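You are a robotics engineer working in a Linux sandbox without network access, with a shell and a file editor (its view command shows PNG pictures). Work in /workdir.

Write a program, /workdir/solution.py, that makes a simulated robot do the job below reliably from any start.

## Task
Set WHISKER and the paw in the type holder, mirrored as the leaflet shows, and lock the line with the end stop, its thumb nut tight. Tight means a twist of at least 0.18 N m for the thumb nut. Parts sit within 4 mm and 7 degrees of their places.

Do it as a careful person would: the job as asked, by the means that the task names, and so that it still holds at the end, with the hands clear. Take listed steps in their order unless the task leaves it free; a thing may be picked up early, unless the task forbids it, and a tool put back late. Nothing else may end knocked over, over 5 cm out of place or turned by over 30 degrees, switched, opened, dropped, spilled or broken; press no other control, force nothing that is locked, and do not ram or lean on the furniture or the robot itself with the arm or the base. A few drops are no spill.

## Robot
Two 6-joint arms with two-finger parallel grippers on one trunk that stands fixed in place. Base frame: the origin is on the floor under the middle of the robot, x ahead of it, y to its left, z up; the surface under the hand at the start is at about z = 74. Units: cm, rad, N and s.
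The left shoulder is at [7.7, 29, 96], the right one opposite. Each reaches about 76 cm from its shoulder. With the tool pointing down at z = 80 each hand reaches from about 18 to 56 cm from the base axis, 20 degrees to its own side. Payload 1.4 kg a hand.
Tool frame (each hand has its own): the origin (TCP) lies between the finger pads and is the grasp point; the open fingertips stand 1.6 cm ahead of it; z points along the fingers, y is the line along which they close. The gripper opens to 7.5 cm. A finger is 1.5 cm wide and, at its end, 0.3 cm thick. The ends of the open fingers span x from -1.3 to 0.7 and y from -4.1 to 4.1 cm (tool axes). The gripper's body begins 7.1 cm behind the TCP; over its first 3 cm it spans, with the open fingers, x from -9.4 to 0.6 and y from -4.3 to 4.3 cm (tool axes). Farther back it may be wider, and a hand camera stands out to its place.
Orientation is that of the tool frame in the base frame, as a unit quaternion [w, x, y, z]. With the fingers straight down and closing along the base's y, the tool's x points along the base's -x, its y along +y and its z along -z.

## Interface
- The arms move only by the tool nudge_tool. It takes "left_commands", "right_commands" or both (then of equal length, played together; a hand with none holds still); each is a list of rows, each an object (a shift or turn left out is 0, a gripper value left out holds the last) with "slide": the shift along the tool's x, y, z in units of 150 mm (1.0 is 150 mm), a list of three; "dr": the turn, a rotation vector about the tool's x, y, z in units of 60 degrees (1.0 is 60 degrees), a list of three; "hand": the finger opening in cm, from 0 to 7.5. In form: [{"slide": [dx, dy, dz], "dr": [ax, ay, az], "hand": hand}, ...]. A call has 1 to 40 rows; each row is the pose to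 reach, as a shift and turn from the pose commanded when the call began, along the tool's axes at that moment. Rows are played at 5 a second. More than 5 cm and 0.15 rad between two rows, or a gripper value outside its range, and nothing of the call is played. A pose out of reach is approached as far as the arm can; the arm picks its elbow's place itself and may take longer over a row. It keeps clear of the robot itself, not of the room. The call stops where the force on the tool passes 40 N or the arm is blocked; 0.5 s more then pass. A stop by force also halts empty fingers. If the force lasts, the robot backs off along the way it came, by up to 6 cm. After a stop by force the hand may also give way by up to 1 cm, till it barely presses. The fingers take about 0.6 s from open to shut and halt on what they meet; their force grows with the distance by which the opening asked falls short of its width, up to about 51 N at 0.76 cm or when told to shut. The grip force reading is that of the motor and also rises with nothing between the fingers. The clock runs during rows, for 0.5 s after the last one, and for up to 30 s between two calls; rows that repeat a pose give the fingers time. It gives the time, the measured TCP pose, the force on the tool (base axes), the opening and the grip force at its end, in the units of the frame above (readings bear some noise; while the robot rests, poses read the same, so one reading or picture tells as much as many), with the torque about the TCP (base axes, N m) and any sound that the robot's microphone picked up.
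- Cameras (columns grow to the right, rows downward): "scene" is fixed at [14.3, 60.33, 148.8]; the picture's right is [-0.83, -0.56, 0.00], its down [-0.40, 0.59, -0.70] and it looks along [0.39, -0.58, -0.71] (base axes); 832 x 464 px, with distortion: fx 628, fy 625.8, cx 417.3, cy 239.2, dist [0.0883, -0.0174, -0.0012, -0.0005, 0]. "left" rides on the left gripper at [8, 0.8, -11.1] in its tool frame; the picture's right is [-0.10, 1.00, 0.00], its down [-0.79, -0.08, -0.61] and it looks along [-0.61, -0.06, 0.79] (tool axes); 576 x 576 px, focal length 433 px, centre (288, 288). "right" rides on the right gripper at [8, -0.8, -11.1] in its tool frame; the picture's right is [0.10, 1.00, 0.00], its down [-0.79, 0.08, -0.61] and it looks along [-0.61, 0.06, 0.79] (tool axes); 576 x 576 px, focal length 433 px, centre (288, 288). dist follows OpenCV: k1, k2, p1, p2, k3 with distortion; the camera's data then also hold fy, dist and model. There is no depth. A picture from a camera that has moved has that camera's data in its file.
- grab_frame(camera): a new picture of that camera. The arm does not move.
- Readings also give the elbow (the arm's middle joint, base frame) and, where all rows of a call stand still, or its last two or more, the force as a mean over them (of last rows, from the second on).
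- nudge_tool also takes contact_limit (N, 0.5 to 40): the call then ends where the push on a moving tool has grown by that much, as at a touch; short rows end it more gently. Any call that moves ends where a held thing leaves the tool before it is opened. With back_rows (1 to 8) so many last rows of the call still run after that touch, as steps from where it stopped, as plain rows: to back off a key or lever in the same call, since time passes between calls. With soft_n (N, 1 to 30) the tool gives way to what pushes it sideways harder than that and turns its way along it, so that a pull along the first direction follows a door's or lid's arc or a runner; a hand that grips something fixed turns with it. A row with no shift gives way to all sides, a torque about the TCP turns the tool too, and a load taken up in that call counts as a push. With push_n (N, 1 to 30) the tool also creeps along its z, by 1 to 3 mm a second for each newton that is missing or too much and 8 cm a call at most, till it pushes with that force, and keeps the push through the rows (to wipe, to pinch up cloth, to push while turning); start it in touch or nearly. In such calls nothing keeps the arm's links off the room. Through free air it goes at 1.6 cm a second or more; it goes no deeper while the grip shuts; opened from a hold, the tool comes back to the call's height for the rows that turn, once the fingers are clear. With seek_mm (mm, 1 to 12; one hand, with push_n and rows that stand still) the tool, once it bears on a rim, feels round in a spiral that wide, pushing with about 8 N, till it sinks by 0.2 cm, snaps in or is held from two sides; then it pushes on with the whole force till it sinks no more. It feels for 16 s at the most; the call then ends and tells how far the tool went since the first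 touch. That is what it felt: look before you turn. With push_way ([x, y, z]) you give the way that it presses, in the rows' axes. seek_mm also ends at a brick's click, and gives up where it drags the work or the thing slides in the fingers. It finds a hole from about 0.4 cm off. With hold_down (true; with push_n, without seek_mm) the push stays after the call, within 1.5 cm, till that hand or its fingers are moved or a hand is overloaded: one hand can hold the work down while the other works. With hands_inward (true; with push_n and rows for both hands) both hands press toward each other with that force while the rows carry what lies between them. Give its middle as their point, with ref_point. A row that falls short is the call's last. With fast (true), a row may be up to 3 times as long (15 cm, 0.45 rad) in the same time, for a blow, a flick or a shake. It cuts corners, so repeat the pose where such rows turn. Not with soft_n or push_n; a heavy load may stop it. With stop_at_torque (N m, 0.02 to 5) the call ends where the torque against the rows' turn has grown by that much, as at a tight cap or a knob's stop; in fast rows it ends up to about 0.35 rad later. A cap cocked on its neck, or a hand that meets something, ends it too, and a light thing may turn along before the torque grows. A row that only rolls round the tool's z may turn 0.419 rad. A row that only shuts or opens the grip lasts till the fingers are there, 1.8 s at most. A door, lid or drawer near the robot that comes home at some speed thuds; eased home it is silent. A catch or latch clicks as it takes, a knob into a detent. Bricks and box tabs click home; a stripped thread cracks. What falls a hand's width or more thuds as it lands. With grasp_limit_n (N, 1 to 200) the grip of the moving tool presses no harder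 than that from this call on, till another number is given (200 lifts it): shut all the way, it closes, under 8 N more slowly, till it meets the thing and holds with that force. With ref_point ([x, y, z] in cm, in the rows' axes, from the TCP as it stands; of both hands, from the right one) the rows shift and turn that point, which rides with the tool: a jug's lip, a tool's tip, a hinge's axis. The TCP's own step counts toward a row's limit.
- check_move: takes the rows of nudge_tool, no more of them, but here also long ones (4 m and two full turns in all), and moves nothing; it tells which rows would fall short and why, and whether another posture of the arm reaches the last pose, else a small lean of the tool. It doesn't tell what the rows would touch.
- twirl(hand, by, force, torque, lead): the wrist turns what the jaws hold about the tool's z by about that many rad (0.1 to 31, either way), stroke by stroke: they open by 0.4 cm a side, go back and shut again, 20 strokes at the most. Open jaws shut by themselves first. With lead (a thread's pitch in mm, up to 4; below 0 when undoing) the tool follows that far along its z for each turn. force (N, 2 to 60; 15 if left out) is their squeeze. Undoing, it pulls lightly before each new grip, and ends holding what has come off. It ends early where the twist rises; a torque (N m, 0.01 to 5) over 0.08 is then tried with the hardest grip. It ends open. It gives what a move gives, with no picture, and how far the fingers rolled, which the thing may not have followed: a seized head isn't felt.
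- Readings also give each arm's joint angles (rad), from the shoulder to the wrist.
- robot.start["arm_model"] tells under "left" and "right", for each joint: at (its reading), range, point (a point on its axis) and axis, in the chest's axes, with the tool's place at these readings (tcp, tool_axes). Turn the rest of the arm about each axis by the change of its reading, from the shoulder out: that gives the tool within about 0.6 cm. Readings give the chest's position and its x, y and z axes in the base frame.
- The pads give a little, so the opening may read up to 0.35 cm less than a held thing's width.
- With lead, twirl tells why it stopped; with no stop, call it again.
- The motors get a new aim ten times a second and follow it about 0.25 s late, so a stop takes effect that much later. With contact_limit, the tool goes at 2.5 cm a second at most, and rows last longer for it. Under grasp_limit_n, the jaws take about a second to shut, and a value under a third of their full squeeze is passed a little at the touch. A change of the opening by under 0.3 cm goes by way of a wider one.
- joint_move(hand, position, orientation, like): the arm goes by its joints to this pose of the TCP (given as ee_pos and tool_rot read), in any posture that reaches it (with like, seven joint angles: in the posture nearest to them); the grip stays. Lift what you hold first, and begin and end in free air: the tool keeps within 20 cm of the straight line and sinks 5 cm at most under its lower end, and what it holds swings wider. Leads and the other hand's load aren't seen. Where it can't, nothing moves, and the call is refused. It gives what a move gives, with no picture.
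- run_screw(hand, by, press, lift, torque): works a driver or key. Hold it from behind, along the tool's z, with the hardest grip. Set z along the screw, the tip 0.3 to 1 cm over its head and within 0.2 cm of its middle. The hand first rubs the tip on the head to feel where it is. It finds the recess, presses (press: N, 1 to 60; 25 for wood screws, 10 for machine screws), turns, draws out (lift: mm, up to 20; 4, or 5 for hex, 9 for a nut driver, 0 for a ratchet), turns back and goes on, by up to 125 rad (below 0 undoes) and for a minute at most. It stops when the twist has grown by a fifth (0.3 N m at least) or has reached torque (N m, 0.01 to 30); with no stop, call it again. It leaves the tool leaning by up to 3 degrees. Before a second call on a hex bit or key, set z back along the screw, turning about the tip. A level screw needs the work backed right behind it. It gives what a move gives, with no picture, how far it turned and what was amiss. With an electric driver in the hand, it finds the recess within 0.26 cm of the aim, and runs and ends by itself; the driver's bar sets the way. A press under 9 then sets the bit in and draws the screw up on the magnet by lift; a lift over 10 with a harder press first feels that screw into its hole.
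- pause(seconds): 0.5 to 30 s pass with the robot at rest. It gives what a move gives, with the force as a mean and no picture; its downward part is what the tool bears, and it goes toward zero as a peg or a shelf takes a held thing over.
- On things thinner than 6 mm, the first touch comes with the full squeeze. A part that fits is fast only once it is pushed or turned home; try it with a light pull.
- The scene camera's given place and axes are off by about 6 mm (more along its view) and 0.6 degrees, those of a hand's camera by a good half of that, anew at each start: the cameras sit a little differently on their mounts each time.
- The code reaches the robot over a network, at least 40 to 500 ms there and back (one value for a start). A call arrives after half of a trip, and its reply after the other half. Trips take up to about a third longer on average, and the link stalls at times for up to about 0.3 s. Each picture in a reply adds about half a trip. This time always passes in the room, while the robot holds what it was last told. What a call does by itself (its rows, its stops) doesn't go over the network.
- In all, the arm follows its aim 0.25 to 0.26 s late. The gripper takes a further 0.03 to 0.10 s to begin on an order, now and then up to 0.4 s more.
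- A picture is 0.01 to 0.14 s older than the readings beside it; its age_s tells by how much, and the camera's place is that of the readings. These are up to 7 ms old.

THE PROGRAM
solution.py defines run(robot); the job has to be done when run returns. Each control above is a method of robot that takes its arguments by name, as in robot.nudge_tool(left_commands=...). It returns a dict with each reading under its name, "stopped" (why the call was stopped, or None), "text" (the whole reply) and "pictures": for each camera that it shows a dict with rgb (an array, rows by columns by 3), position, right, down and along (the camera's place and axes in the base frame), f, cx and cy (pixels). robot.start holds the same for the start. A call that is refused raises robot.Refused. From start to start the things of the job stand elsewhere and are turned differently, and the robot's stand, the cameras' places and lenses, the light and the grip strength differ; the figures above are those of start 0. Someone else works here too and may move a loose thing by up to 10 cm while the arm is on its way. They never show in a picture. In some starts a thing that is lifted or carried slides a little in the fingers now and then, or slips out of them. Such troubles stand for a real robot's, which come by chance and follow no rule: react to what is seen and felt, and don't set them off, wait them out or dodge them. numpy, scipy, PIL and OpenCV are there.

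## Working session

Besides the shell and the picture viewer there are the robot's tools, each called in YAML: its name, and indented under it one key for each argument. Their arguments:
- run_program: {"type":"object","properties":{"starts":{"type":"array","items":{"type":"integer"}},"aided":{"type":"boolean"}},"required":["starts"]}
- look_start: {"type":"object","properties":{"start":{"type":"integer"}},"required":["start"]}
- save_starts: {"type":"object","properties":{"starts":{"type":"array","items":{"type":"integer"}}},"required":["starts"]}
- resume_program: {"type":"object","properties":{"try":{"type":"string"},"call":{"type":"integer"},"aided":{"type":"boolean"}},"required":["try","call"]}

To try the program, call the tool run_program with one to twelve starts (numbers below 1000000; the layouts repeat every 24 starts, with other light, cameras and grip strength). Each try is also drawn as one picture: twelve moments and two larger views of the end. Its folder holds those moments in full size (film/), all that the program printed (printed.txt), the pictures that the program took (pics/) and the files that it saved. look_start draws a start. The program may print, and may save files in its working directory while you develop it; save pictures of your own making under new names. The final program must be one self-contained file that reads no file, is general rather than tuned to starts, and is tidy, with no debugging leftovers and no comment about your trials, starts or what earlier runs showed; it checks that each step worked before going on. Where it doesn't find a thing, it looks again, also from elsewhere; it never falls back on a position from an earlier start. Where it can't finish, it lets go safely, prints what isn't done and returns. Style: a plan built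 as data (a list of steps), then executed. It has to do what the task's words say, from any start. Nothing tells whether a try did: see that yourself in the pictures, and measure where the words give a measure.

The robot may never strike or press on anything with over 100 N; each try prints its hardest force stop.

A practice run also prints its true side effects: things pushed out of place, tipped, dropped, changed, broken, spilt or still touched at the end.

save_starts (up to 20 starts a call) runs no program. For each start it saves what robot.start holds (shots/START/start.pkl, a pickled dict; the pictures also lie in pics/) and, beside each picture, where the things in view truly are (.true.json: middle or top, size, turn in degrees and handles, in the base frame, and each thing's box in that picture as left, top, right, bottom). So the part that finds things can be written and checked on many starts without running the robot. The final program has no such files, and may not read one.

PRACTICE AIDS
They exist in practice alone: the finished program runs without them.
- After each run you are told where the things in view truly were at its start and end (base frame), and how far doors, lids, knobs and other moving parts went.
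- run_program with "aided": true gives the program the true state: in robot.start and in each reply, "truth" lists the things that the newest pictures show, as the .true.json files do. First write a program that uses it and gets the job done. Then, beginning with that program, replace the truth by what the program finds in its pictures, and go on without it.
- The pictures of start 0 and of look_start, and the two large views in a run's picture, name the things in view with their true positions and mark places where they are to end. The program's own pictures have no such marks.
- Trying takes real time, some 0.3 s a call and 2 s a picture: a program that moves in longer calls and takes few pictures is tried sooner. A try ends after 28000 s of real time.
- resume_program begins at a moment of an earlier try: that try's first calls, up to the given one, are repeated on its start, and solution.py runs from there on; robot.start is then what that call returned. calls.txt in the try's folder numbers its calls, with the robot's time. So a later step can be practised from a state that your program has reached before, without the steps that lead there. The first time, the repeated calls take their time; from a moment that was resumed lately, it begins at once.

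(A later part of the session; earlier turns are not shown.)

```bash
cd /workdir; cat src/a_base.py src/b_things.py src/d_arm.py
```

```text
"""Set a line of brass type in the type holder and lock it with the end stop and the thumb nut.

Units: cm, rad, N and s. Poses are 4 x 4 matrices. The frame of a thing lies in the middle of its
underside; in the holder and in a type, x points to the closed end and y to the top of the letters.
"""
import copy
import itertools
from dataclasses import dataclass
from functools import cached_property

import cv2
import numpy as np
from scipy import ndimage
from scipy.spatial import ConvexHull
from scipy.spatial.transform import Rotation

TABLE = 74.0
DEG = np.pi / 180
HANDS = ("left", "right")


# ---------------------------------------------------------------------------------- geometry

def turn(x=0.0, y=0.0, z=0.0):
    """The pose that is turned by this rotation vector."""
    pose = np.eye(4)
    pose[:3, :3] = cv2.Rodrigues(np.array([x, y, z], float))[0]
    return pose


def shift(x=0.0, y=0.0, z=0.0):
    pose = np.eye(4)
    pose[:3, 3] = x, y, z
    return pose


def inverse(pose):
    out = np.eye(4)
    out[:3, :3] = pose[:3, :3].T
    out[:3, 3] = -pose[:3, :3].T @ pose[:3, 3]
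    return out


def carry(pose, points):
    return np.asarray(points, float) @ pose[:3, :3].T + pose[:3, 3]


def from_vector(v):
    return shift(*v[:3]) @ turn(*v[3:])


def to_vector(pose):
    return np.r_[pose[:3, 3], Rotation.from_matrix(pose[:3, :3]).as_rotvec()]


def flat(x, y, yaw, z=TABLE):
    return shift(x, y, z) @ turn(z=yaw)


def pointing(heading, tilt):
    """The fingers point down, tilted toward the heading; the hand's camera looks toward it, too."""
    return turn(z=heading) @ turn(y=np.pi - tilt)


def yaw_of(pose):
    return np.arctan2(pose[1, 0] - pose[0, 1], pose[0, 0] + pose[1, 1])


def lean_of(pose):
    return np.arccos(np.clip(pose[2, 2], -1, 1))


def levelled(pose, z=TABLE):
    return flat(pose[0, 3], pose[1, 3], yaw_of(pose), z)


def apart(a, b):
    """The level distance between two poses."""
    return np.hypot(*(a[:2, 3] - b[:2, 3]))


def wrap(angle):
    return (angle + np.pi) % (2 * np.pi) - np.pi


def box(xs, ys, zs):
    return np.array(list(itertools.product(xs, ys, zs)), float)


def ring(radius, z, x=0.0, sides=16):
    a = np.linspace(0, 2 * np.pi, sides + 1)
    return np.c_[x + radius * np.cos(a), radius * np.sin(a), np.full(sides + 1, z)]


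class Shape:
    """A union of convex solids and drawn lines, held as points along its edges."""

    def __init__(self, solids, lines=(), spacing=0.12):
        self.planes, self.corners = [], np.vstack([*solids, *lines])
        edges = []
        for points in solids:
            hull = ConvexHull(points)
            self.planes.append(np.unique(hull.equations.round(6), axis=0))
            normals = hull.equations[:, :3]
            for i, (face, others) in enumerate(zip(hull.simplices, hull.neighbors)):
                for k, j in enumerate(others):
                    if j > i and normals[i] @ normals[j] < 0.9999:
                        edges.append((*points[np.delete(face, k)], normals[i], normals[j]))
        up = np.array([0.0, 0.0, 1.0])
        for line in lines:
            edges += [(a, b, up, -up) for a, b in zip(line, line[1:])]
        samples = []
        for a, b, n1, n2 in edges:
            length = np.linalg.norm(b - a)
            count = max(1, round(length / spacing))
            samples += [(a + (b - a) * (k + 0.5) / count, (b - a) / length, n1, n2) for k in range(count)]
        self.points, self.tangents, self.n1, self.n2 = map(np.array, zip(*samples))
        self.sharp = np.sum(self.n1 * self.n2, 1) < 0.82
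        self.middle = (self.corners.min(0) + self.corners.max(0)) / 2

    def joined(self, other, pose):
        """This shape with the bulk of another one that has this pose in it. The edges stay its own."""
        both = copy.copy(self)
        both.planes = self.planes + [planes @ inverse(pose) for planes in other.planes]
        return both

    def along_x(self):
        """This shape with only those edges that run along its x."""
        part, keep = copy.copy(self), np.abs(self.tangents[:, 0]) > 0.999
        for name in ("points", "tangents", "n1", "n2", "sharp"):
            setattr(part, name, getattr(self, name)[keep])
        return part

    def distance(self, points):
        """About how far the nearest of these points is from the shape (all in its own frame)."""
        return min((points @ planes[:, :3].T + planes[:, 3]).max(1).min() for planes in self.planes)

    def hides(self, points, eye):
        """Which of the points this shape hides from the eye (all in its own frame)."""
        hidden = np.zeros(len(points), bool)
        for planes in self.planes:
            start = points @ planes[:, :3].T + planes[:, 3] + 0.015
            rate = (eye - points) @ planes[:, :3].T
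            t = -start / np.where(np.abs(rate) < 1e-9, 1e-9, rate)
            enter = np.where(rate < 0, t, 0).max(1)
            leave = np.where(rate >= 0, t, 1).min(1)
            hidden |= np.maximum(enter, 0) < leave
        return hidden

    def seen_from(self, eye):
        """The indices of the edge points that show as an edge from there."""
        front1 = np.sum(self.n1 * (eye - self.points), 1) > 0
        front2 = np.sum(self.n2 * (eye - self.points), 1) > 0
        index = np.flatnonzero(np.where(self.sharp, front1 | front2, front1 ^ front2))
        return index[~self.hides(self.points[index], eye)]



# ---------------------------------------------------------------------------------- the things

PLATE, RAIL_TOP, CLOSED_END, STUD_X, STUD_TOP = 1.2, 2.2, 8.29, -7.61, 4.0
DEPTH, FACE, RELIEF = 1.8, 2.1, 2.3
RAIL = np.array([(x, y, z) for x in (-9.7, 9.7)
                 for y, z in ((0.95, PLATE), (1.72, PLATE), (1.72, RAIL_TOP), (1.1, RAIL_TOP), (0.95, 2.0))])
HOLDER = Shape([np.vstack([box((-9.7, 9.7), (-3.4, 3.4), (0, 1.11)), box((-9.61, 9.61), (-3.31, 3.31), (PLATE,))]),
                RAIL, RAIL * [1, -1, 1], box((CLOSED_END, 9.7), (-0.95, 0.95), (PLATE, 2.16)),
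                np.vstack([ring(r, z, STUD_X, 12) for r, z in ((0.3, PLATE), (0.3, 3.93), (0.23, STUD_TOP))])],
               spacing=0.25)

# Flat strips along the holder, as y and z, and how dark the print on the first one is every 0.05 cm.
STRIPS = ((-2.55, PLATE), (2.55, PLATE), (-1.4, RAIL_TOP), (1.4, RAIL_TOP))
PRINT = np.array(list("0" * 157 + "16951014961144347510234320045433311573024434310364223631473048610000159411244"
                      "4431167312552145433310000068400352134212441145113531367203543331135200" + "0" * 57), float)

# Each type's width and the strokes of its mirrored face; a stroke of one point carries its radius.
H = 0.595
FACES = {
    "W": (2.2, [[(-0.83, H), (-0.42, -H), (0, 0.34), (0.42, -H), (0.83, H)]]),
    "H": (1.7, [[(-0.58, H), (-0.58, -H)], [(0.58, H), (0.58, -H)], [(-0.58, 0), (0.58, 0)]]),
    "I": (1.1, [[(-0.27, H), (0.27, H)], [(-0.27, -H), (0.27, -H)], [(0, H), (0, -H)]]),
    "S": (1.4, [[(-0.43, 0.39), (-0.23, H), (0.23, H), (0.43, 0.39), (0.43, 0.21), (0.23, 0.03),
                 (-0.23, -0.03), (-0.43, -0.21), (-0.43, -0.39), (-0.23, -H), (0.23, -H), (0.43, -0.39)]]),
    "K": (1.6, [[(0.53, H), (0.53, -H)], [(0.53, -0.15), (-0.49, H)], [(0.16, 0.11), (-0.53, -H)]]),
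    "E": (1.3, [[(-0.38, H), (0.38, H), (0.38, -H), (-0.38, -H)], [(0.38, 0), (-0.23, 0)]]),
    "R": (1.5, [[(0.48, -H), (0.48, H), (-0.21, H), (-0.43, 0.43), (-0.43, 0.17), (-0.21, 0), (0.48, 0)],
                [(0, 0), (-0.48, -H)]]),
    "paw": (2.0, [(0, -0.32, 0.46), (0.255, 0.56, 0.23), (-0.255, 0.56, 0.23), (0.675, 0.17, 0.23),
                  (-0.675, 0.17, 0.23)]),
}


@dataclass(eq=False)
class Part:
    """A loose part. size is that of its body, place its pose in the holder, and alike the number of
    turns about z in which it looks the same (0: any). pose is where it was last seen."""
    name: str
    size: np.ndarray
    shape: Shape
    place: np.ndarray
    alike: int = 1
    glyph: np.ndarray = None
    pose: np.ndarray = None
    lost: np.ndarray = None

    def lose(self, pose):
        """It is no longer where it was thought to be."""
        self.pose, self.lost = None, np.r_[pose[:2, 3], TABLE]


def glyph_picture(strokes):
    """The face's relief on a grid of 0.01 cm whose middle is at 200, 200."""
    picture = np.zeros((401, 401), np.uint8)
    for stroke in strokes:
        if isinstance(stroke, tuple):
            x, y, radius = (round(100 * v) for v in stroke)
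            cv2.circle(picture, (200 + x, 200 + y), radius, 1, -1)
        else:
            cv2.polylines(picture, [np.rint(200 + 100 * np.array(stroke)).astype(np.int32)], False, 1, 28)
    return picture


def make_parts():
    parts, end = {}, CLOSED_END
    for name, (width, strokes) in FACES.items():
        glyph = glyph_picture(strokes)
        lines = []
        for contour in cv2.findContours(glyph, cv2.RETR_LIST, cv2.CHAIN_APPROX_NONE)[0]:
            line = (cv2.approxPolyDP(contour, 1.5, True)[:, 0] - 200) / 100
            lines.append(np.c_[np.vstack([line, line[0]]), np.full(len(line) + 1, RELIEF)])
        shape = Shape([box((-width / 2, width / 2), (-DEPTH / 2, DEPTH / 2), (0, FACE))], lines)
        parts[name] = Part(name, np.array([width, DEPTH, FACE]), shape, shift(end - width / 2, 0, PLATE),
                           2 if name in "HIS" else 1, cv2.GaussianBlur(np.float32(glyph), (0, 0), 6))
        end -= width
    stop = Shape([box((-2.1, 2.1), (-DEPTH / 2, DEPTH / 2), (0, 1.4))], [ring(0.42, 1.4, -0.8)])
    parts["end stop"] = Part("end stop", np.array([4.2, DEPTH, 1.4]), stop, shift(STUD_X + 0.8, 0, PLATE))
    nut = Shape([np.vstack([ring(1.312, 0.4, sides=32), ring(1.312, 1.6, sides=32)])], [ring(0.32, 1.6)])
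    parts["thumb nut"] = Part("thumb nut", np.array([2.6, 2.6, 1.6]), nut, shift(STUD_X, 0, PLATE + 1.4), 0)
    return parts


# ---------------------------------------------------------------------------------- the arms

SHOULDER = np.array([6.0, 30.0, 96.0])
LINKS = np.array([26.4, 25.225, 7.4])
SHOULDER_OFFSET, ELBOW_BEND = 2.0, -1.811
WRIST_TO_TCP = np.array([4.4, 0.0, 16.63])
LOWEST = np.array([-2.58, -1.535, 0.45, -1.535, 0.035, -2.059])
HIGHEST = np.array([3.01, 2.059, 3.054, 1.535, 3.106, 2.059])
DROOP = np.array([0.0, -0.005, -0.003, 0.0, 0.0, 0.0])
STIFFNESS = np.array([80.0, 80.0, 80.0, 10.0, 10.0, 7.3])
MIRROR = np.diag([1.0, -1.0, 1.0, 1.0])
OPEN, TIP = 7.5, 1.55

# One finger in the tool's axes, with its pad at y = 0: the outline that the camera sees, and its bulk.
FINGER_LINE = np.array([(-3.83, 0, -3.0), (-1.49, 0, 0.54), (-0.48, 0, TIP), (0.6, 0, TIP), (0.6, 0.26, TIP),
                        (0.62, 0.73, -1.17), (0.65, 1.88, -4.0)])
FINGER_BULK = [np.vstack([FINGER_LINE[1:6], (-0.48, 0.26, TIP), (-2.62, 0, -1.17), (-2.62, 0.73, -1.17)]),
               np.vstack([box((-2.62, 0.62), (0, 0.73), (-1.17,)), box((-5.8, 0.7), (0, 2.8), (-6.0,))])]
FINGER_POINTS = Shape(FINGER_BULK, spacing=0.4).points
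BODY_POINTS = np.vstack([Shape([box((-9.4, 0.6), (-4.5, 4.5), (-12, -7))], spacing=2).points,
                         *[ring(np.sqrt(2.4 ** 2 - z ** 2), z - 12, 8.7, 8) for z in (-2.3, -1.3, 0, 1.3, 2.3)]])


def both_fingers(points, opening):
    return [(points + [0, opening / 2, 0]) * [1, side, 1] for side in (1, -1)]


def link_angles(q):
    return np.cumsum(q[1:4]) + [-np.pi / 2, ELBOW_BEND, -np.pi / 2]


def tremble(q):
    """How far the commands have to swing from row to row to just keep each joint from sticking."""
    return np.array([0.017, 0.009 + 0.001 * LINKS @ np.cos(link_angles(q)), -0.028, 0.025, 0.028, 0.027])


def forward(hand, q):
    """The tool's pose at these six joint angles."""
    a = link_angles(q)
    wrist = shift(SHOULDER_OFFSET + LINKS @ np.cos(a), 0, -LINKS @ np.sin(a))
    pose = (shift(*SHOULDER) @ turn(z=-q[0]) @ wrist @ turn(y=a[2] - np.pi / 2) @ turn(x=q[4] - np.pi / 2)
            @ pointing(q[5], 0) @ shift(*WRIST_TO_TCP))
    return pose if hand == "left" else MIRROR @ pose @ MIRROR


def backward(hand, pose):
    """The joint angles for this pose of the tool, or None if it is too far."""
    if hand == "right":
        pose = MIRROR @ pose @ MIRROR
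    wrist = carry(pose, -WRIST_TO_TCP) - SHOULDER
    q0 = -np.arctan2(wrist[1], wrist[0])
    r = (turn(z=q0) @ pose)[:3, :3] * [-1, 1, -1]
    pitch, roll, spin = np.arctan2(r[0, 2], r[2, 2]), -np.arcsin(r[1, 2]), np.arctan2(r[1, 0], r[1, 1])
    u = np.hypot(*wrist[:2]) - SHOULDER_OFFSET + LINKS[2] * np.sin(pitch)
    v = -wrist[2] - LINKS[2] * np.cos(pitch)
    cosine = (u * u + v * v - LINKS[0] ** 2 - LINKS[1] ** 2) / (2 * LINKS[0] * LINKS[1])
    if abs(cosine) > 1:
        return None
    bend = np.arccos(cosine)
    q1 = np.arctan2(v, u) - np.arctan2(LINKS[1] * np.sin(bend), LINKS[0] + LINKS[1] * cosine) + np.pi / 2
    q2 = bend - ELBOW_BEND - np.pi / 2
    return np.array([q0, q1, q2, pitch + np.pi - q1 - q2, roll + np.pi / 2, spin])


def read_pose(reading, hand):
    w, x, y, z = reading[hand + "_tool_rot"]
    return shift(*reading[hand + "_ee_pos"]) @ turn(*Rotation.from_quat([x, y, z, w]).as_rotvec())


class Setback(Exception):
    """A step didn't work as meant; it may be tried again."""


class Calibration:
    """A Kalman filter over how each arm is off its readings (joint offsets, sag and the seat of the
    tool) and where the holder lies, which serves as the landmark."""
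    ARM_DOUBT = np.r_[np.array([1, 2.5, 2, 2, 1.5, 2]) * DEG, np.full(3, DEG), np.full(3, 0.2), np.full(3, 0.5 * DEG)]

    def __init__(self):
        self.state = np.zeros(33)
        self.cov = np.diag(np.r_[self.ARM_DOUBT, self.ARM_DOUBT, 10, 10, 1] ** 2)
        for hand in HANDS:
            q = backward("left", shift(40, 18, 84) @ pointing(0, 0))
            self.update(lambda state: (self.tool(hand, q, state) - forward(hand, q))[:3, 3], 0.6 ** 2 * np.eye(3))

    def tool(self, hand, q, state=None):
        """Where the tool truly is at these readings."""
        flaws = (self.state if state is None else state)[15 * HANDS.index(hand):][:15]
        load = np.cumsum((np.cos(link_angles(q)) * [0.8, 0.55, 0.12])[::-1])[::-1]
        return forward(hand, q + flaws[:6] + np.r_[0, load * flaws[6:9], 0, 0]) @ from_vector(flaws[9:])

    @property
    def holder(self):
        return flat(*self.state[30:])

    def loosen_holder(self, cm, rad, pose=None):
        self.cov[30:, 30:] += np.diag([cm, cm, rad]) ** 2
        if pose is not None:
            self.state[30:] = *pose[:2, 3], yaw_of(pose)

    def update(self, residual, noise):
        """Move the state so that this function of it comes near zero, unless that is too unlikely."""
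        state = self.state
        for _ in range(2):
            now = residual(state)
            slope = np.array([residual(state + 1e-4 * step) - now for step in np.eye(len(state))]).T / 1e-4
            surprise = now + slope @ (self.state - state)
            weight = np.linalg.inv(slope @ self.cov @ slope.T + noise)
            gain = self.cov @ slope.T @ weight
            state = self.state - gain @ surprise
        if surprise @ weight @ surprise > 28:
            return False
        self.state, self.cov = state, self.cov - gain @ slope @ self.cov
        return True

    def see_holder(self, view, fit):
        """Learn from a sight of the holder. If it doesn't agree with the last, the holder was moved."""
        seen = inverse(view.pose) @ fit.pose @ shift(*HOLDER.middle)

        def residual(state):
            middle = flat(*state[30:]) @ shift(*HOLDER.middle)
            return to_vector(inverse(middle) @ self.tool(view.arm.hand, view.joints, state) @ view.arm.eye @ seen)

        far = 0.009 * np.linalg.norm(seen[:3, 3])
        noise = fit.cov + np.diag([far] * 3 + [0.5 * DEG] * 3) ** 2
        if self.update(residual, noise):
            return True
        before = self.state.copy(), self.cov.copy()
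        self.loosen_holder(10, 1, fit.pose)
        if self.update(residual, noise):
            return True
        self.state, self.cov = before
        return False


class Arm:
    """One arm with its hand and camera. Poses are true ones, as far as the calibration knows."""

    def __init__(self, robot, hand, calibration):
        self.robot, self.hand, self.calibration = robot, hand, calibration
        self.side = 1 if hand == "left" else -1
        self.shoulder = SHOULDER * [1, self.side, 1]
        self.take(robot.start)
        self.aim = self.joints
        self.droop = DROOP
        self.mount = inverse(read_pose(robot.start, hand)) @ View.given_pose(robot.start["pictures"][hand])
        self.eye = self.mount

    def take(self, reading):
        self.reading = reading
        self.joints = backward(self.hand, read_pose(reading, self.hand))
        self.opening = reading[self.hand + "_grip_width"]

    @property
    def pose(self):
        return self.calibration.tool(self.hand, self.joints)

    def bearing(self, point):
        return np.arctan2(*(point - self.shoulder)[1::-1])

    def solve(self, pose, margin=0.08):
        """The readings at which the tool has this pose, or None if the arm can't take it."""
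        nominal = pose
        for _ in range(3):
            q = backward(self.hand, nominal)
            if q is None:
                return None
            nominal = nominal @ inverse(self.calibration.tool(self.hand, q)) @ pose
        return q if np.all((q > LOWEST + margin) & (q < HIGHEST - margin)) else None

    def play(self, path, opening=None, fast=False, **options):
        """Command these joint angles one after the other. False if the arm was stopped."""
        rows = []
        for q in path:
            last = rows[-1] if rows else self.aim
            step = to_vector(inverse(forward(self.hand, last)) @ forward(self.hand, q))
            count = int(max(np.linalg.norm(step[:3]) / 4.5, np.linalg.norm(step[3:]) / 0.135) / (1 + 2 * fast)) + 1
            rows += list(np.linspace(last, q, count + 1)[1:])
        for first in range(0, len(rows), 40):
            back, commands = inverse(forward(self.hand, self.aim)), []
            for q in rows[first:first + 40]:
                step = to_vector(back @ forward(self.hand, q))
                commands.append({"slide": list(step[:3] / 15), "dr": list(step[3:] / (60 * DEG))})
                if opening is not None:
                    commands[-1]["hand"] = float(np.clip(opening, 0, OPEN))
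            self.take(self.robot.nudge_tool(**{self.hand + "_commands": commands}, fast=fast, **options))
            self.aim = q
            if self.reading["stopped"] or "out of reach" in self.reading["text"]:
                self.aim = self.joints
                return False
        return True

    def line(self, q):
        """Steps at an easy pace from the last command to these readings."""
        reach = np.linalg.norm((forward(self.hand, q) - forward(self.hand, self.aim))[:3, 3])
        count = int(max(reach / 2.5, np.abs(q - self.aim).max() / 0.1)) + 1
        return np.linspace(self.aim, q + self.droop, count + 1)[1:]

    def move(self, pose, opening=None):
        """A short plain move. Friction leaves the tool up to a centimetre behind."""
        return self.play(self.line(self.reach(pose)), opening)

    def ease(self, pose, opening=None, pace=0.4, free=True):
        """A short exact move. pace: cm a row. In free air the arm's droop is learnt, too."""
        q = self.reach(pose)
        count = int(np.linalg.norm((pose - self.pose)[:3, 3]) / pace) + 1
        self.glide(np.linspace(self.aim - self.droop, q, count + 1)[1:], opening, 1.6 if free else 1.35)
        if free:
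            self.droop = np.clip(self.droop + 0.2 * (q - self.joints), DROOP - 0.01, DROOP + 0.01)

    def glide(self, path, opening=None, vigour=1.35):
        """Follow these readings with trembling commands: the joints don't stick, and the arm gives way
        like a spring of about 3 N a cm."""
        strength = vigour * np.r_[np.ones(len(path) + 5), 0.8, 0.55, 0]
        path = np.vstack([path, np.tile(path[-1], (8, 1))])
        swing = strength * (-1) ** np.arange(len(path))[::-1]
        if not self.play([q + self.droop + k * tremble(q) for q, k in zip(path, swing)], opening, fast=True):
            raise Setback(f"the {self.hand} arm was stopped")

    def pressing(self, q, force):
        """The command under which the tool, held at these readings, presses down with this force."""
        levers = [(forward(self.hand, q + 1e-4 * step) - forward(self.hand, q))[2, 3] / 1e-2 for step in np.eye(6)]
        return q - force * np.array(levers) / STIFFNESS

    def relax(self):
        """Stop pressing and twisting."""
        self.play([self.joints + self.droop] * 2)

    def reach(self, pose):
        q = self.solve(pose, 0.02)
        if q is None:
            raise Setback(f"the {self.hand} arm can't reach a pose")
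        return q

    def grip(self, opening, force=200):
        return self.play([self.aim], opening, grasp_limit_n=force)

    def look(self):
        picture = self.robot.grab_frame(camera=self.hand)["pictures"][self.hand]
        view = View(picture)
        view.arm, view.joints = self, backward(self.hand, view.pose @ inverse(self.mount))
        view.pose = self.eye
        for bulk in FINGER_BULK:
            for finger in both_fingers(bulk, self.opening):
                view.cover(finger, 14 if self.eye is self.mount else 3)
        view.cover(box((-9.4, 0.7), (-8, 8), (-9, -6.1)), 8)
        self.aim_view(view)
        return view

    def aim_view(self, view):
        view.pose = self.calibration.tool(self.hand, view.joints) @ self.eye

    def find_fingers(self, views):
        """Learn how the camera sits from where the open fingers show in its pictures."""
        fingers, offsets = Shape([], both_fingers(FINGER_LINE, self.opening)), []
        for view in views:
            bare = copy.copy(view)
            bare.pose, bare.free = self.mount, np.ones_like(view.free)
            fit = bare.fit(fingers, np.eye(4), [0.3, 0.3, 0.3, 1e-4, 1e-4, 1e-4], reach=26)
            offsets.append(bare.fit(fingers, fit.pose, [0.1, 0.1, 0.2, 1e-4, 1e-4, 1e-4], reach=4).pose[:3, 3])
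        self.eye = shift(*-np.median(offsets, axis=0)) @ self.mount
```

```bash
cd /workdir; cat src/f_bench.py src/h_hold.py
```

```text
# ---------------------------------------------------------------------------------- the bench

LEAFLET_GAP, LEAFLET_LEAN = 5.0, 25 * DEG
HOVER = 6.0


class Bench:
    """What is known of the work place, and the moves and looks that keep it up to date."""

    def __init__(self, robot):
        self.calibration = Calibration()
        self.arms = [Arm(robot, hand, self.calibration) for hand in HANDS]
        self.parts = make_parts()
        self.fitted = {}
        self.mat = None
        self.active = self.last_view = None

    @property
    def holder(self):
        return self.calibration.holder

    @property
    def area(self):
        return self.mat + [-5, 5.5, -9, 9]

    @property
    def landmark(self):
        """The shape of the holder with the parts that are in it."""
        shape = HOLDER
        for part, place in self.fitted.items():
            shape = shape.joined(part.shape, place)
        return shape

    @property
    def missing(self):
        """The parts that are not in the holder yet."""
        return [part for part in self.parts.values() if part not in self.fitted]

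    def loose(self, but=None):
        return [(part.shape, part.pose) for part in self.missing if part.pose is not None and part is not but]

    def before_leaflet(self, points):
        """How far these points stay in front of the leaflet that leans back behind the mat."""
        foot = (58.0 if self.mat is None else self.mat[1]) + LEAFLET_GAP
        return np.min(foot + (points[:, 2] - TABLE) * np.tan(LEAFLET_LEAN) - points[:, 0])

    def room(self, pose, opening, things):
        """The least distance of the hand in this pose from the things, the bench and the leaflet."""
        fingers = carry(pose, np.vstack(both_fingers(FINGER_POINTS, opening)))
        body = carry(pose, BODY_POINTS)
        least = min(self.before_leaflet(fingers), self.before_leaflet(body) - 1, body[:, 2].min() - TABLE - 0.3)
        for points, margin in ((fingers, 0), (body, 0.8)):
            points = points[points[:, 2] < TABLE + STUD_TOP + 1.5]
            for shape, place in things if len(points) else ():
                if apart(place, pose) < 22:
                    least = min(least, shape.distance(carry(inverse(place), points)) - margin)
        return least

    def travel(self, arm, pose, opening=None):
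        """Bring the hand to this pose over all that stands on the bench, with the other one out of the way."""
        if self.active is not arm:
            self.park(self.arms[1 - self.arms.index(arm)])
            self.active = arm
        self.fly(arm, pose, opening)

    def fly(self, arm, pose, opening=None):
        floor = min(pose[2, 3], TABLE + HOVER + 2.8)
        if arm.pose[2, 3] < floor - 1.5 and apart(arm.pose, pose) > 2:
            self.rise(arm, floor - arm.pose[2, 3])
        path = arm.line(arm.reach(pose))
        for i, q in enumerate(path[:-1]):
            tool = self.calibration.tool(arm.hand, q - arm.droop)
            points = carry(tool, np.vstack([BODY_POINTS, *both_fingers(FINGER_LINE, OPEN)]))
            back, up = max(0, 1.5 - self.before_leaflet(points)), max(0, floor - tool[2, 3])
            safer = arm.solve(shift(-back, 0, up) @ tool, 0.02)
            path[i] = q if safer is None else safer + arm.droop
        if not arm.play(path, opening):
            raise Setback(f"the {arm.hand} arm was stopped on its way")

    def rise(self, arm, height):
        for back in (0, 1, 2, 4):
            pose = shift(-back, 0, height) @ arm.pose
            if arm.solve(pose, 0.02) is not None:
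                return arm.move(pose)
        return False

    def park(self, arm):
        pose = shift(22, 40 * arm.side, 98) @ pointing(0.5 * arm.side, 0)
        if apart(arm.pose, pose) > 4:
            self.fly(arm, pose)

    def outlook(self, arm, point, distance, heading=None, tilts=(0, 15, 30, 42)):
        """A pose from which the arm's camera has this point well in view, or None."""
        if heading is None:
            heading = arm.bearing(point)
        for farther, tilt in itertools.product((0, 6, 12, 20), tilts):
            spot = carry(arm.eye, np.array([0, -0.34, 0.94]) * (distance + farther))
            pose = shift(*point) @ pointing(heading, tilt * DEG) @ shift(*-spot)
            if pose[2, 3] > TABLE + HOVER + 2 and arm.solve(pose, 0.15) is not None and self.room(pose, OPEN, []) > 2:
                return pose
        return None

    def gaze(self, arm, *wishes):
        pose = self.outlook(arm, *wishes)
        if pose is None:
            return None
        self.travel(arm, pose)
        return arm.look()

    def nearest_arm(self, point):
        return min(self.arms, key=lambda arm: np.hypot(*(point - arm.shoulder)[:2]))

    def spot_holder(self, view, others=()):
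        """The holder's fit in this picture, wherever it lies, or None. The calibration learns from it."""
        fit = fit_holder(view, self.holder, self.landmark, others)
        if fit.merit < 0.75:
            guess = guess_holder(view, self.area)
            if abs(wrap(yaw_of(guess) - yaw_of(self.holder))) > np.pi / 2:
                guess = guess @ turn(z=np.pi)
            rivals = [fit_holder(view, pose, self.landmark, others) for pose in (fit.pose, guess)]
            fit = max([fit] + [rival for rival in rivals if rival.shown > 0.25], key=lambda fit: fit.merit)
        seen = inverse(view.pose) @ fit.pose
        if not fit.sure or not self.calibration.see_holder(view, fit):
            print('   no holder %.2f %.2f %.2f'%(fit.support,fit.marks,fit.shown)) #D
            return None
        view.arm.aim_view(view)
        fit.pose = view.pose @ seen
        return fit

    def find_holder(self, arm=None):
        """Look for the holder: where it was, then from other sides and about there."""
        middle = carry(self.holder, HOLDER.middle)
        arm = arm or self.nearest_arm(middle)
        for x, y, swing in ((0, 0, 0), (0, 0, 0.7), (0, 0, -0.7), (0, 12, 0), (0, -12, 0), (10, 0, 0), (-10, 0, 0)):
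            point = middle + [x, y, 0]
            self.last_view = self.gaze(arm, point, 34 if x or y else 25, arm.bearing(point) + swing)
            fit = self.last_view and self.spot_holder(self.last_view)
            if fit is not None:
                self.take_stock([self.last_view])
                return fit
        raise Setback("the holder wasn't found")

    def measure(self, view, holder, part, guesses):
        """The best fit of a part in the holder from these guesses, which are poses in the holder."""
        others = HOLDER
        for other, pose in self.fitted.items():
            others = others if other is part else others.joined(other.shape, pose)
        spread = [0.15, 0.06, 0.1, 0.02, 0.02, 0.02 if part.alike else 1e-4]
        fits = [view.fit(part.shape, holder.pose @ guess, spread, [(others, holder.pose)], reach=5) for guess in guesses]
        for fit in fits if part.glyph is not None else ():
            fit.support *= max(likeness(view, part, fit.pose), 0) ** 0.5
        return max(fits, key=lambda fit: fit.support)

    def get_to_know(self):
        """Look the bench over, find the mat and the holder, and calibrate both arms on the holder."""
        views = []
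        for arm, y in zip(self.arms[::-1], (-6, 28)):
            own = [self.gaze(arm, (x, y, TABLE), 36, 0) for x in (32, 48, 63)]
            arm.find_fingers(own)
            views += own
        mat = find_mat(views)
        sights = [(view, fit_holder(view, guess_holder(view, mat))) for view in views]
        view, fit = max(sights, key=lambda sight: sight[1].merit * min(sight[1].shown, 0.7))
        if not fit.sure:
            raise Setback("the holder wasn't found")
        self.mat = mat
        self.calibration.loosen_holder(10, 1, fit.pose)
        sights = [(view, self.spot_holder(view))]
        for arm in self.arms:
            for heading, distance, *tilts in ((-60, 25), (0, 30), (0, 24, (33,)), (60, 25)):
                middle = carry(self.holder, HOLDER.middle)
                view = self.gaze(arm, middle, distance, arm.bearing(middle) + heading * DEG, *tilts)
                if view is not None:
                    sights.append((view, self.spot_holder(view)))
                    views.append(view)
        vote = 0
        for view, fit in sights:
            if fit is not None:
                vote += fit.merit - fit_holder(view, fit.pose @ turn(z=np.pi), doubt=0.3).merit
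        if vote < 0:
            self.calibration.state[-1] += np.pi
        for view in views:
            view.arm.aim_view(view)
        self.mat = find_mat(views)
        self.take_stock(views)
        print('vote',round(vote,2),'mat',self.mat,'missing',[n for n,p in self.parts.items() if p.pose is None]) #D

    def take_stock(self, views):
        """Note each missing part where these pictures show it best."""
        best = {part: -1 for part in self.missing if part.pose is None}
        for view in views if best else ():
            for part, fit in find_parts(view, self.area, self.parts):
                merit = fit.support - 0.01 * np.linalg.norm(fit.pose[:3, 3] - view.pose[:3, 3])
                if merit > best.get(part, 1):
                    best[part], part.pose = merit, levelled(fit.pose)

    def search(self, part):
        """Look for a missing part: first about where it was lost, then all over, then from other sides."""
        area = self.area
        points = list(box(np.linspace(area[0] + 7, area[1] - 7, 3), np.linspace(area[2] + 9, area[3] - 9, 3), (TABLE,)))
        looks = [(point, 28, swing) for swing in (0, 0.9) for point in points]
        if part.lost is not None:
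            looks.sort(key=lambda look: (look[2], np.linalg.norm(look[0] - part.lost)))
            looks = [(part.lost + [x, 0, 0], 33, 0) for x in (-4, 7)] + looks
        for point, distance, swing in looks:
            if part.pose is not None:
                return
            arm = self.nearest_arm(point)
            view = self.gaze(arm, point, distance, arm.bearing(point) + swing * arm.side)
            if view is not None:
                self.take_stock([view])
        if part.pose is None:
            raise Setback(f"the {part.name} wasn't found")


# ---------------------------------------------------------------------------------- handling a part

class Hold:
    """A part in a hand, from when it is picked up until it is let go."""

    def __init__(self, bench, part, grasp):
        self.bench, self.part, self.grasp, self.arm = bench, part, grasp, grasp.arm
        self.held = self.holder = self.place = None

    @property
    def gripping(self):
        return self.held is not None and self.arm.opening > 0.7

    @property
    def left_on_holder(self):
        """Whether the part was let go on the holder and isn't in its place."""
        return self.place is not None and self.part in self.bench.missing and self.part.pose[2, 3] > TABLE + 0.7

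    @property
    def pose(self):
        return self.arm.pose @ self.held.pose

    def find(self, radius):
        """Take a picture and find the loose part near where it is thought to be."""
        part, view = self.part, self.arm.look()
        known = radius < 1
        yaws = [0] if part.alike == 0 or known else np.arange(-15, 16, 5) * DEG
        guess = view.scan(part.shape, [part.pose @ turn(z=yaw) for yaw in yaws], around(radius))
        flips = [0, np.pi] if part.alike == 1 and not known else [0]
        fit = max((fit_part(view, part, guess @ turn(z=yaw), (), 0.15 + 0.15 * radius, known) for yaw in flips),
                  key=lambda fit: fit.support)
        d=to_vector(inverse(part.pose)@fit.pose); print('  near',part.name,'%.2f %.2f'%(fit.support,fit.shown),d[:3],'%.1f'%(d[5]/DEG),'z %.2f'%fit.pose[2,3]) #D
        if fit.support < 0.6 or fit.shown < 0.4:
            part.lose(part.pose)
            self.bench.take_stock([view])
            raise Setback(f"the {part.name} isn't where it was")
        turned = abs(wrap(yaw_of(fit.pose) - yaw_of(part.pose)))
        part.pose = levelled(fit.pose, fit.pose[2, 3])
        if turned > 0.5:
            raise Setback(f"the {part.name} faces another way")

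    def take(self):
        """Come down on the part and grip it."""
        arm, part, grasp = self.arm, self.part, self.grasp
        arm.ease(shift(z=1.9) @ part.pose @ grasp.pose, grasp.width + 2.4, pace=1.0)
        self.find(0.5)
        for slack in np.linspace(0.14, 0.3, 6) * (1 if grasp.final else 1.5):
            arm.ease(part.pose @ grasp.pose, grasp.width + 1.2)
            miss = (inverse(arm.pose) @ part.pose @ grasp.pose)[:3, 3] * [1, 0, 1]
            print('  down',(arm.pose - part.pose @ grasp.pose)[:3, 3],'q2 %.2f'%arm.joints[2]) #D
            if np.abs(arm.pose - part.pose @ grasp.pose)[:3, 3].max() < slack:
                break
        arm.grip(0, 20)
        if not (min(part.size[:2]) if grasp.skew else grasp.width) - 0.45 < arm.opening < grasp.width + 0.25:
            raise Setback(f"the fingers missed the {part.name}")
        held = shift(*miss) @ inverse(grasp.pose)
        if grasp.skew:
            view = arm.look()
            fits = [view.fit(part.shape, arm.pose @ held @ turn(z=share * grasp.skew), [0.3, 0.3, 0.2, 0.02, 0.02, 0.1],
                             reach=18) for share in np.linspace(0, 1, 4)]
            print('  skew',arm.opening,[round(f.support,2) for f in fits]) #D
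            held = inverse(arm.pose) @ max(fits, key=lambda fit: fit.support).pose
        self.held, self.holder = Fit(held, cov=np.diag(self.play()) ** 2), None

    def pick(self):
        arm = self.arm
        self.bench.travel(arm, shift(z=HOVER) @ levelled(self.part.pose) @ self.grasp.pose, OPEN)
        self.find(2.0)
        self.take()
        arm.ease(shift(z=1.5) @ arm.pose, pace=0.6)
        self.bench.rise(arm, HOVER - 1.5)
        self.see_part(arm.look())
        print('  ',self.dbg) #D

    def play(self):
        """How far the part may lie off in the fingers: it can slide on the pads and turn about their normal."""
        across = np.abs(self.grasp.pose[:3, 1])
        return np.r_[0.25 - 0.2 * across, 0.008 + 0.04 * across] * [1, 1, 1, 1, 1, 1 if self.part.alike else 0.01]

    def see_part(self, view, others=()):
        """Check how the part lies between the fingers."""
        shape, tool = self.part.shape, view.pose @ inverse(self.arm.eye)
        fit = view.fit(shape, tool @ self.held.pose, self.play(), others, reach=14)
        if fit.support < 0.7:
            wide = view.fit(shape, tool @ self.held.pose, self.play() * [2, 2, 2, 4, 4, 4], others, reach=28)
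            wide = view.fit(shape, wide.pose, self.play(), others)
            fit = wide if wide.support > fit.support + 0.08 else fit
        d=to_vector(inverse(tool@self.held.pose)@fit.pose); self.dbg='hold %.2f %.2f %s %.1f'%(fit.support,fit.shown,d[:3],np.linalg.norm(d[3:])/DEG) #D
        if fit.support < 0.5 or not self.gripping:
            print(self.dbg,self.arm.opening) #D
            raise Setback(f"the {self.part.name} isn't in the hand as it should be")
        fit.pose = inverse(tool) @ fit.pose
        self.held = self.held.follow(fit, shape, self.play() / 10)

    def see_holder(self, drift=0.03):
        """Take a picture of the part over the holder. Gives its shift and turn from its place."""
        bench, view = self.bench, self.arm.look()
        self.see_part(view, [(bench.landmark, self.holder.pose)] if self.holder else [])
        others = [(self.part.shape, self.pose)]
        fit = self.holder and fit_holder(view, self.holder.pose, bench.landmark, others, 0.25 + drift)
        d=to_vector(inverse(self.holder.pose)@fit.pose) if fit else np.zeros(6) #D
        if fit and fit.sure and fit.merit > self.holder.merit - 0.15:
            self.holder = self.holder.follow(fit, HOLDER, [drift, drift, 0.03, 0.004, 0.004, drift / 7])
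        else:
            if fit: print('   refit %.2f %.2f'%(fit.support,fit.marks)) #D
            self.holder = bench.spot_holder(view, others)
        if self.holder is None:
            raise Setback("the holder isn't where it was")
        off = to_vector(inverse(self.holder.pose @ self.place) @ self.pose)
        off = np.r_[self.place[:3, :3] @ off[:3], self.place[:3, :3] @ off[3:]]
        print('  ',self.dbg,'| holder %.2f %.1f'%(self.holder.support,self.holder.marks),d[:3],'| at',off[:3],(off[3:]/DEG).round(1),TRUE(self.part,off)) #D
        return off

    def over(self, x, y, z):
        """The tool's pose that has the part so far from its place, along the holder's axes."""
        holder = self.bench.holder if self.holder is None else self.holder.pose
        return holder @ shift(x, y, z) @ self.place @ inverse(self.held.pose)

    def approach(self, place):
        """Bring the part over its place, following the holder if it was moved."""
        self.place = place
        for _ in range(3):
            self.holder = None
            self.bench.travel(self.arm, self.over(0, 0, HOVER - place[2, 3]))
            if np.hypot(*self.see_holder()[:2]) < 2.5:
                return
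        raise Setback(f"the {self.part.name} doesn't get over its place")

    def line_up(self, goal, slack):
        for _ in range(4):
            self.arm.ease(self.over(*goal), pace=0.8)
            off = self.see_holder()
            if np.all(np.abs(off[:3] - goal) < slack) and np.abs(off[3:]).max() < 1.5 * DEG:
                return

    def enter(self, x, rim, slack):
        """Line the part up over this rim and bring it past it. While it rests on the rim, steer it over;
        where it seems right and still rests, try a little to each side."""
        height = rim - self.place[2, 3]
        for aside in ((0, 0), (-0.2, 0), (0.2, 0), (0, 0.15), (0, -0.15)):
            goal = np.add((x, 0), aside)
            self.line_up([*goal, height + 0.7], slack)
            aim = goal
            for _ in range(4):
                self.arm.ease(self.over(*aim, height - 0.85), pace=0.25, free=False)
                off = self.see_holder(0.08)
                miss = off[:2] - goal
                if off[2] < height - 0.42 and np.all(np.abs(miss) < np.add(slack[:2], 0.4)):
                    return
                if off[2] < height - 0.42 or np.abs(aim - goal).max() > 0.7:
                    break
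                aim = aim - np.clip(1.3 * miss, -0.3, 0.3)
            self.arm.ease(shift(z=height + 0.8 - off[2]) @ self.arm.pose, free=False)
        raise Setback(f"the {self.part.name} doesn't go in")

    def seat(self, x, height=0.0):
        """Lower the part at x till it rests at this height or the fingertips rest on the rails."""
        tips = carry(inverse(self.held.pose), FINGER_LINE)[:, 2].min()
        height = max(height, RAIL_TOP - self.place[2, 3] - tips)
        for depth in (0.2, 0.7, 1.2):
            self.arm.ease(self.over(x, 0, height - depth), pace=0.25, free=False)
            if self.see_holder(0.1)[2] < height + 0.3:
                return
        raise Setback(f"the {self.part.name} sticks on its way down")

    def push(self, beyond):
        """Slide the type along the channel, aiming so far beyond its place."""
        self.arm.ease(self.over(beyond, 0, -0.1), pace=0.25, free=False)
        self.see_holder(0.2)

    def let_go(self):
        arm = self.arm
        self.part.pose = levelled(self.pose, self.pose[2, 3])
        arm.grip(arm.opening + 1.0)
        self.held = None
        arm.relax()
        arm.ease(shift(z=1.8) @ arm.pose, pace=0.6)
        arm.move(shift(z=3.5) @ arm.pose, OPEN)

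    def put(self, spot, look=True):
        """Put the part down on the mat."""
        arm = self.arm
        self.bench.travel(arm, shift(z=HOVER) @ spot @ inverse(self.held.pose))
        if look:
            self.see_part(arm.look())
        goal = spot @ inverse(self.held.pose)
        arm.ease(shift(z=1.3) @ goal, pace=1.0)
        for depth in (0.6, 1.2, 1.8):
            arm.ease(shift(z=-depth) @ goal, pace=0.3, free=False)
            print('  put',depth,(arm.pose-goal)[:3,3]) #D
            if arm.pose[2, 3] > goal[2, 3] - depth + 0.3:
                break
        arm.ease(arm.pose, free=False)
        self.let_go()
        self.find(1.0)

    def check_set(self, height=0.0):
        """Check that the part that was let go stands in the holder at this height. Gives the gap before it."""
        bench, part = self.bench, self.part
        left = inverse(self.holder.pose) @ part.pose
        bench.calibration.loosen_holder(0.3, 0.03, self.holder.pose)
        view = self.arm.look()
        holder = bench.spot_holder(view, [(part.shape, part.pose)])
        if holder is None:
            holder = bench.find_holder()
            view = bench.last_view
        place = shift(z=height) @ self.place
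        guesses = [shift(left[0, 3] - place[0, 3] + x) @ place for x in (0, -0.3, 0.3, -0.6)]
        fit = bench.measure(view, holder, part, guesses + [left])
        off = to_vector(inverse(holder.pose @ place) @ fit.pose)
        print('  SET',part.name,'%.2f %.2f'%(fit.support,holder.support),self.place[:3,:3]@off[:3],off[3:]/DEG,TRUE(part,np.r_[self.place[:3,:3]@off[:3]+[0,0,height],0])) #D
        if fit.support < 0.42:
            part.lose(part.pose)
            raise Setback(f"the {part.name} doesn't show where it was let go")
        part.pose = levelled(fit.pose, fit.pose[2, 3])
        off = np.r_[self.place[:3, :3] @ off[:3], off[3:]]
        if np.abs(off[1:3]).max() > 0.35 or np.abs(off[3:]).max() > 6 * DEG:
            raise Setback(f"the {part.name} doesn't stand in its place")
        return -off[0]
```

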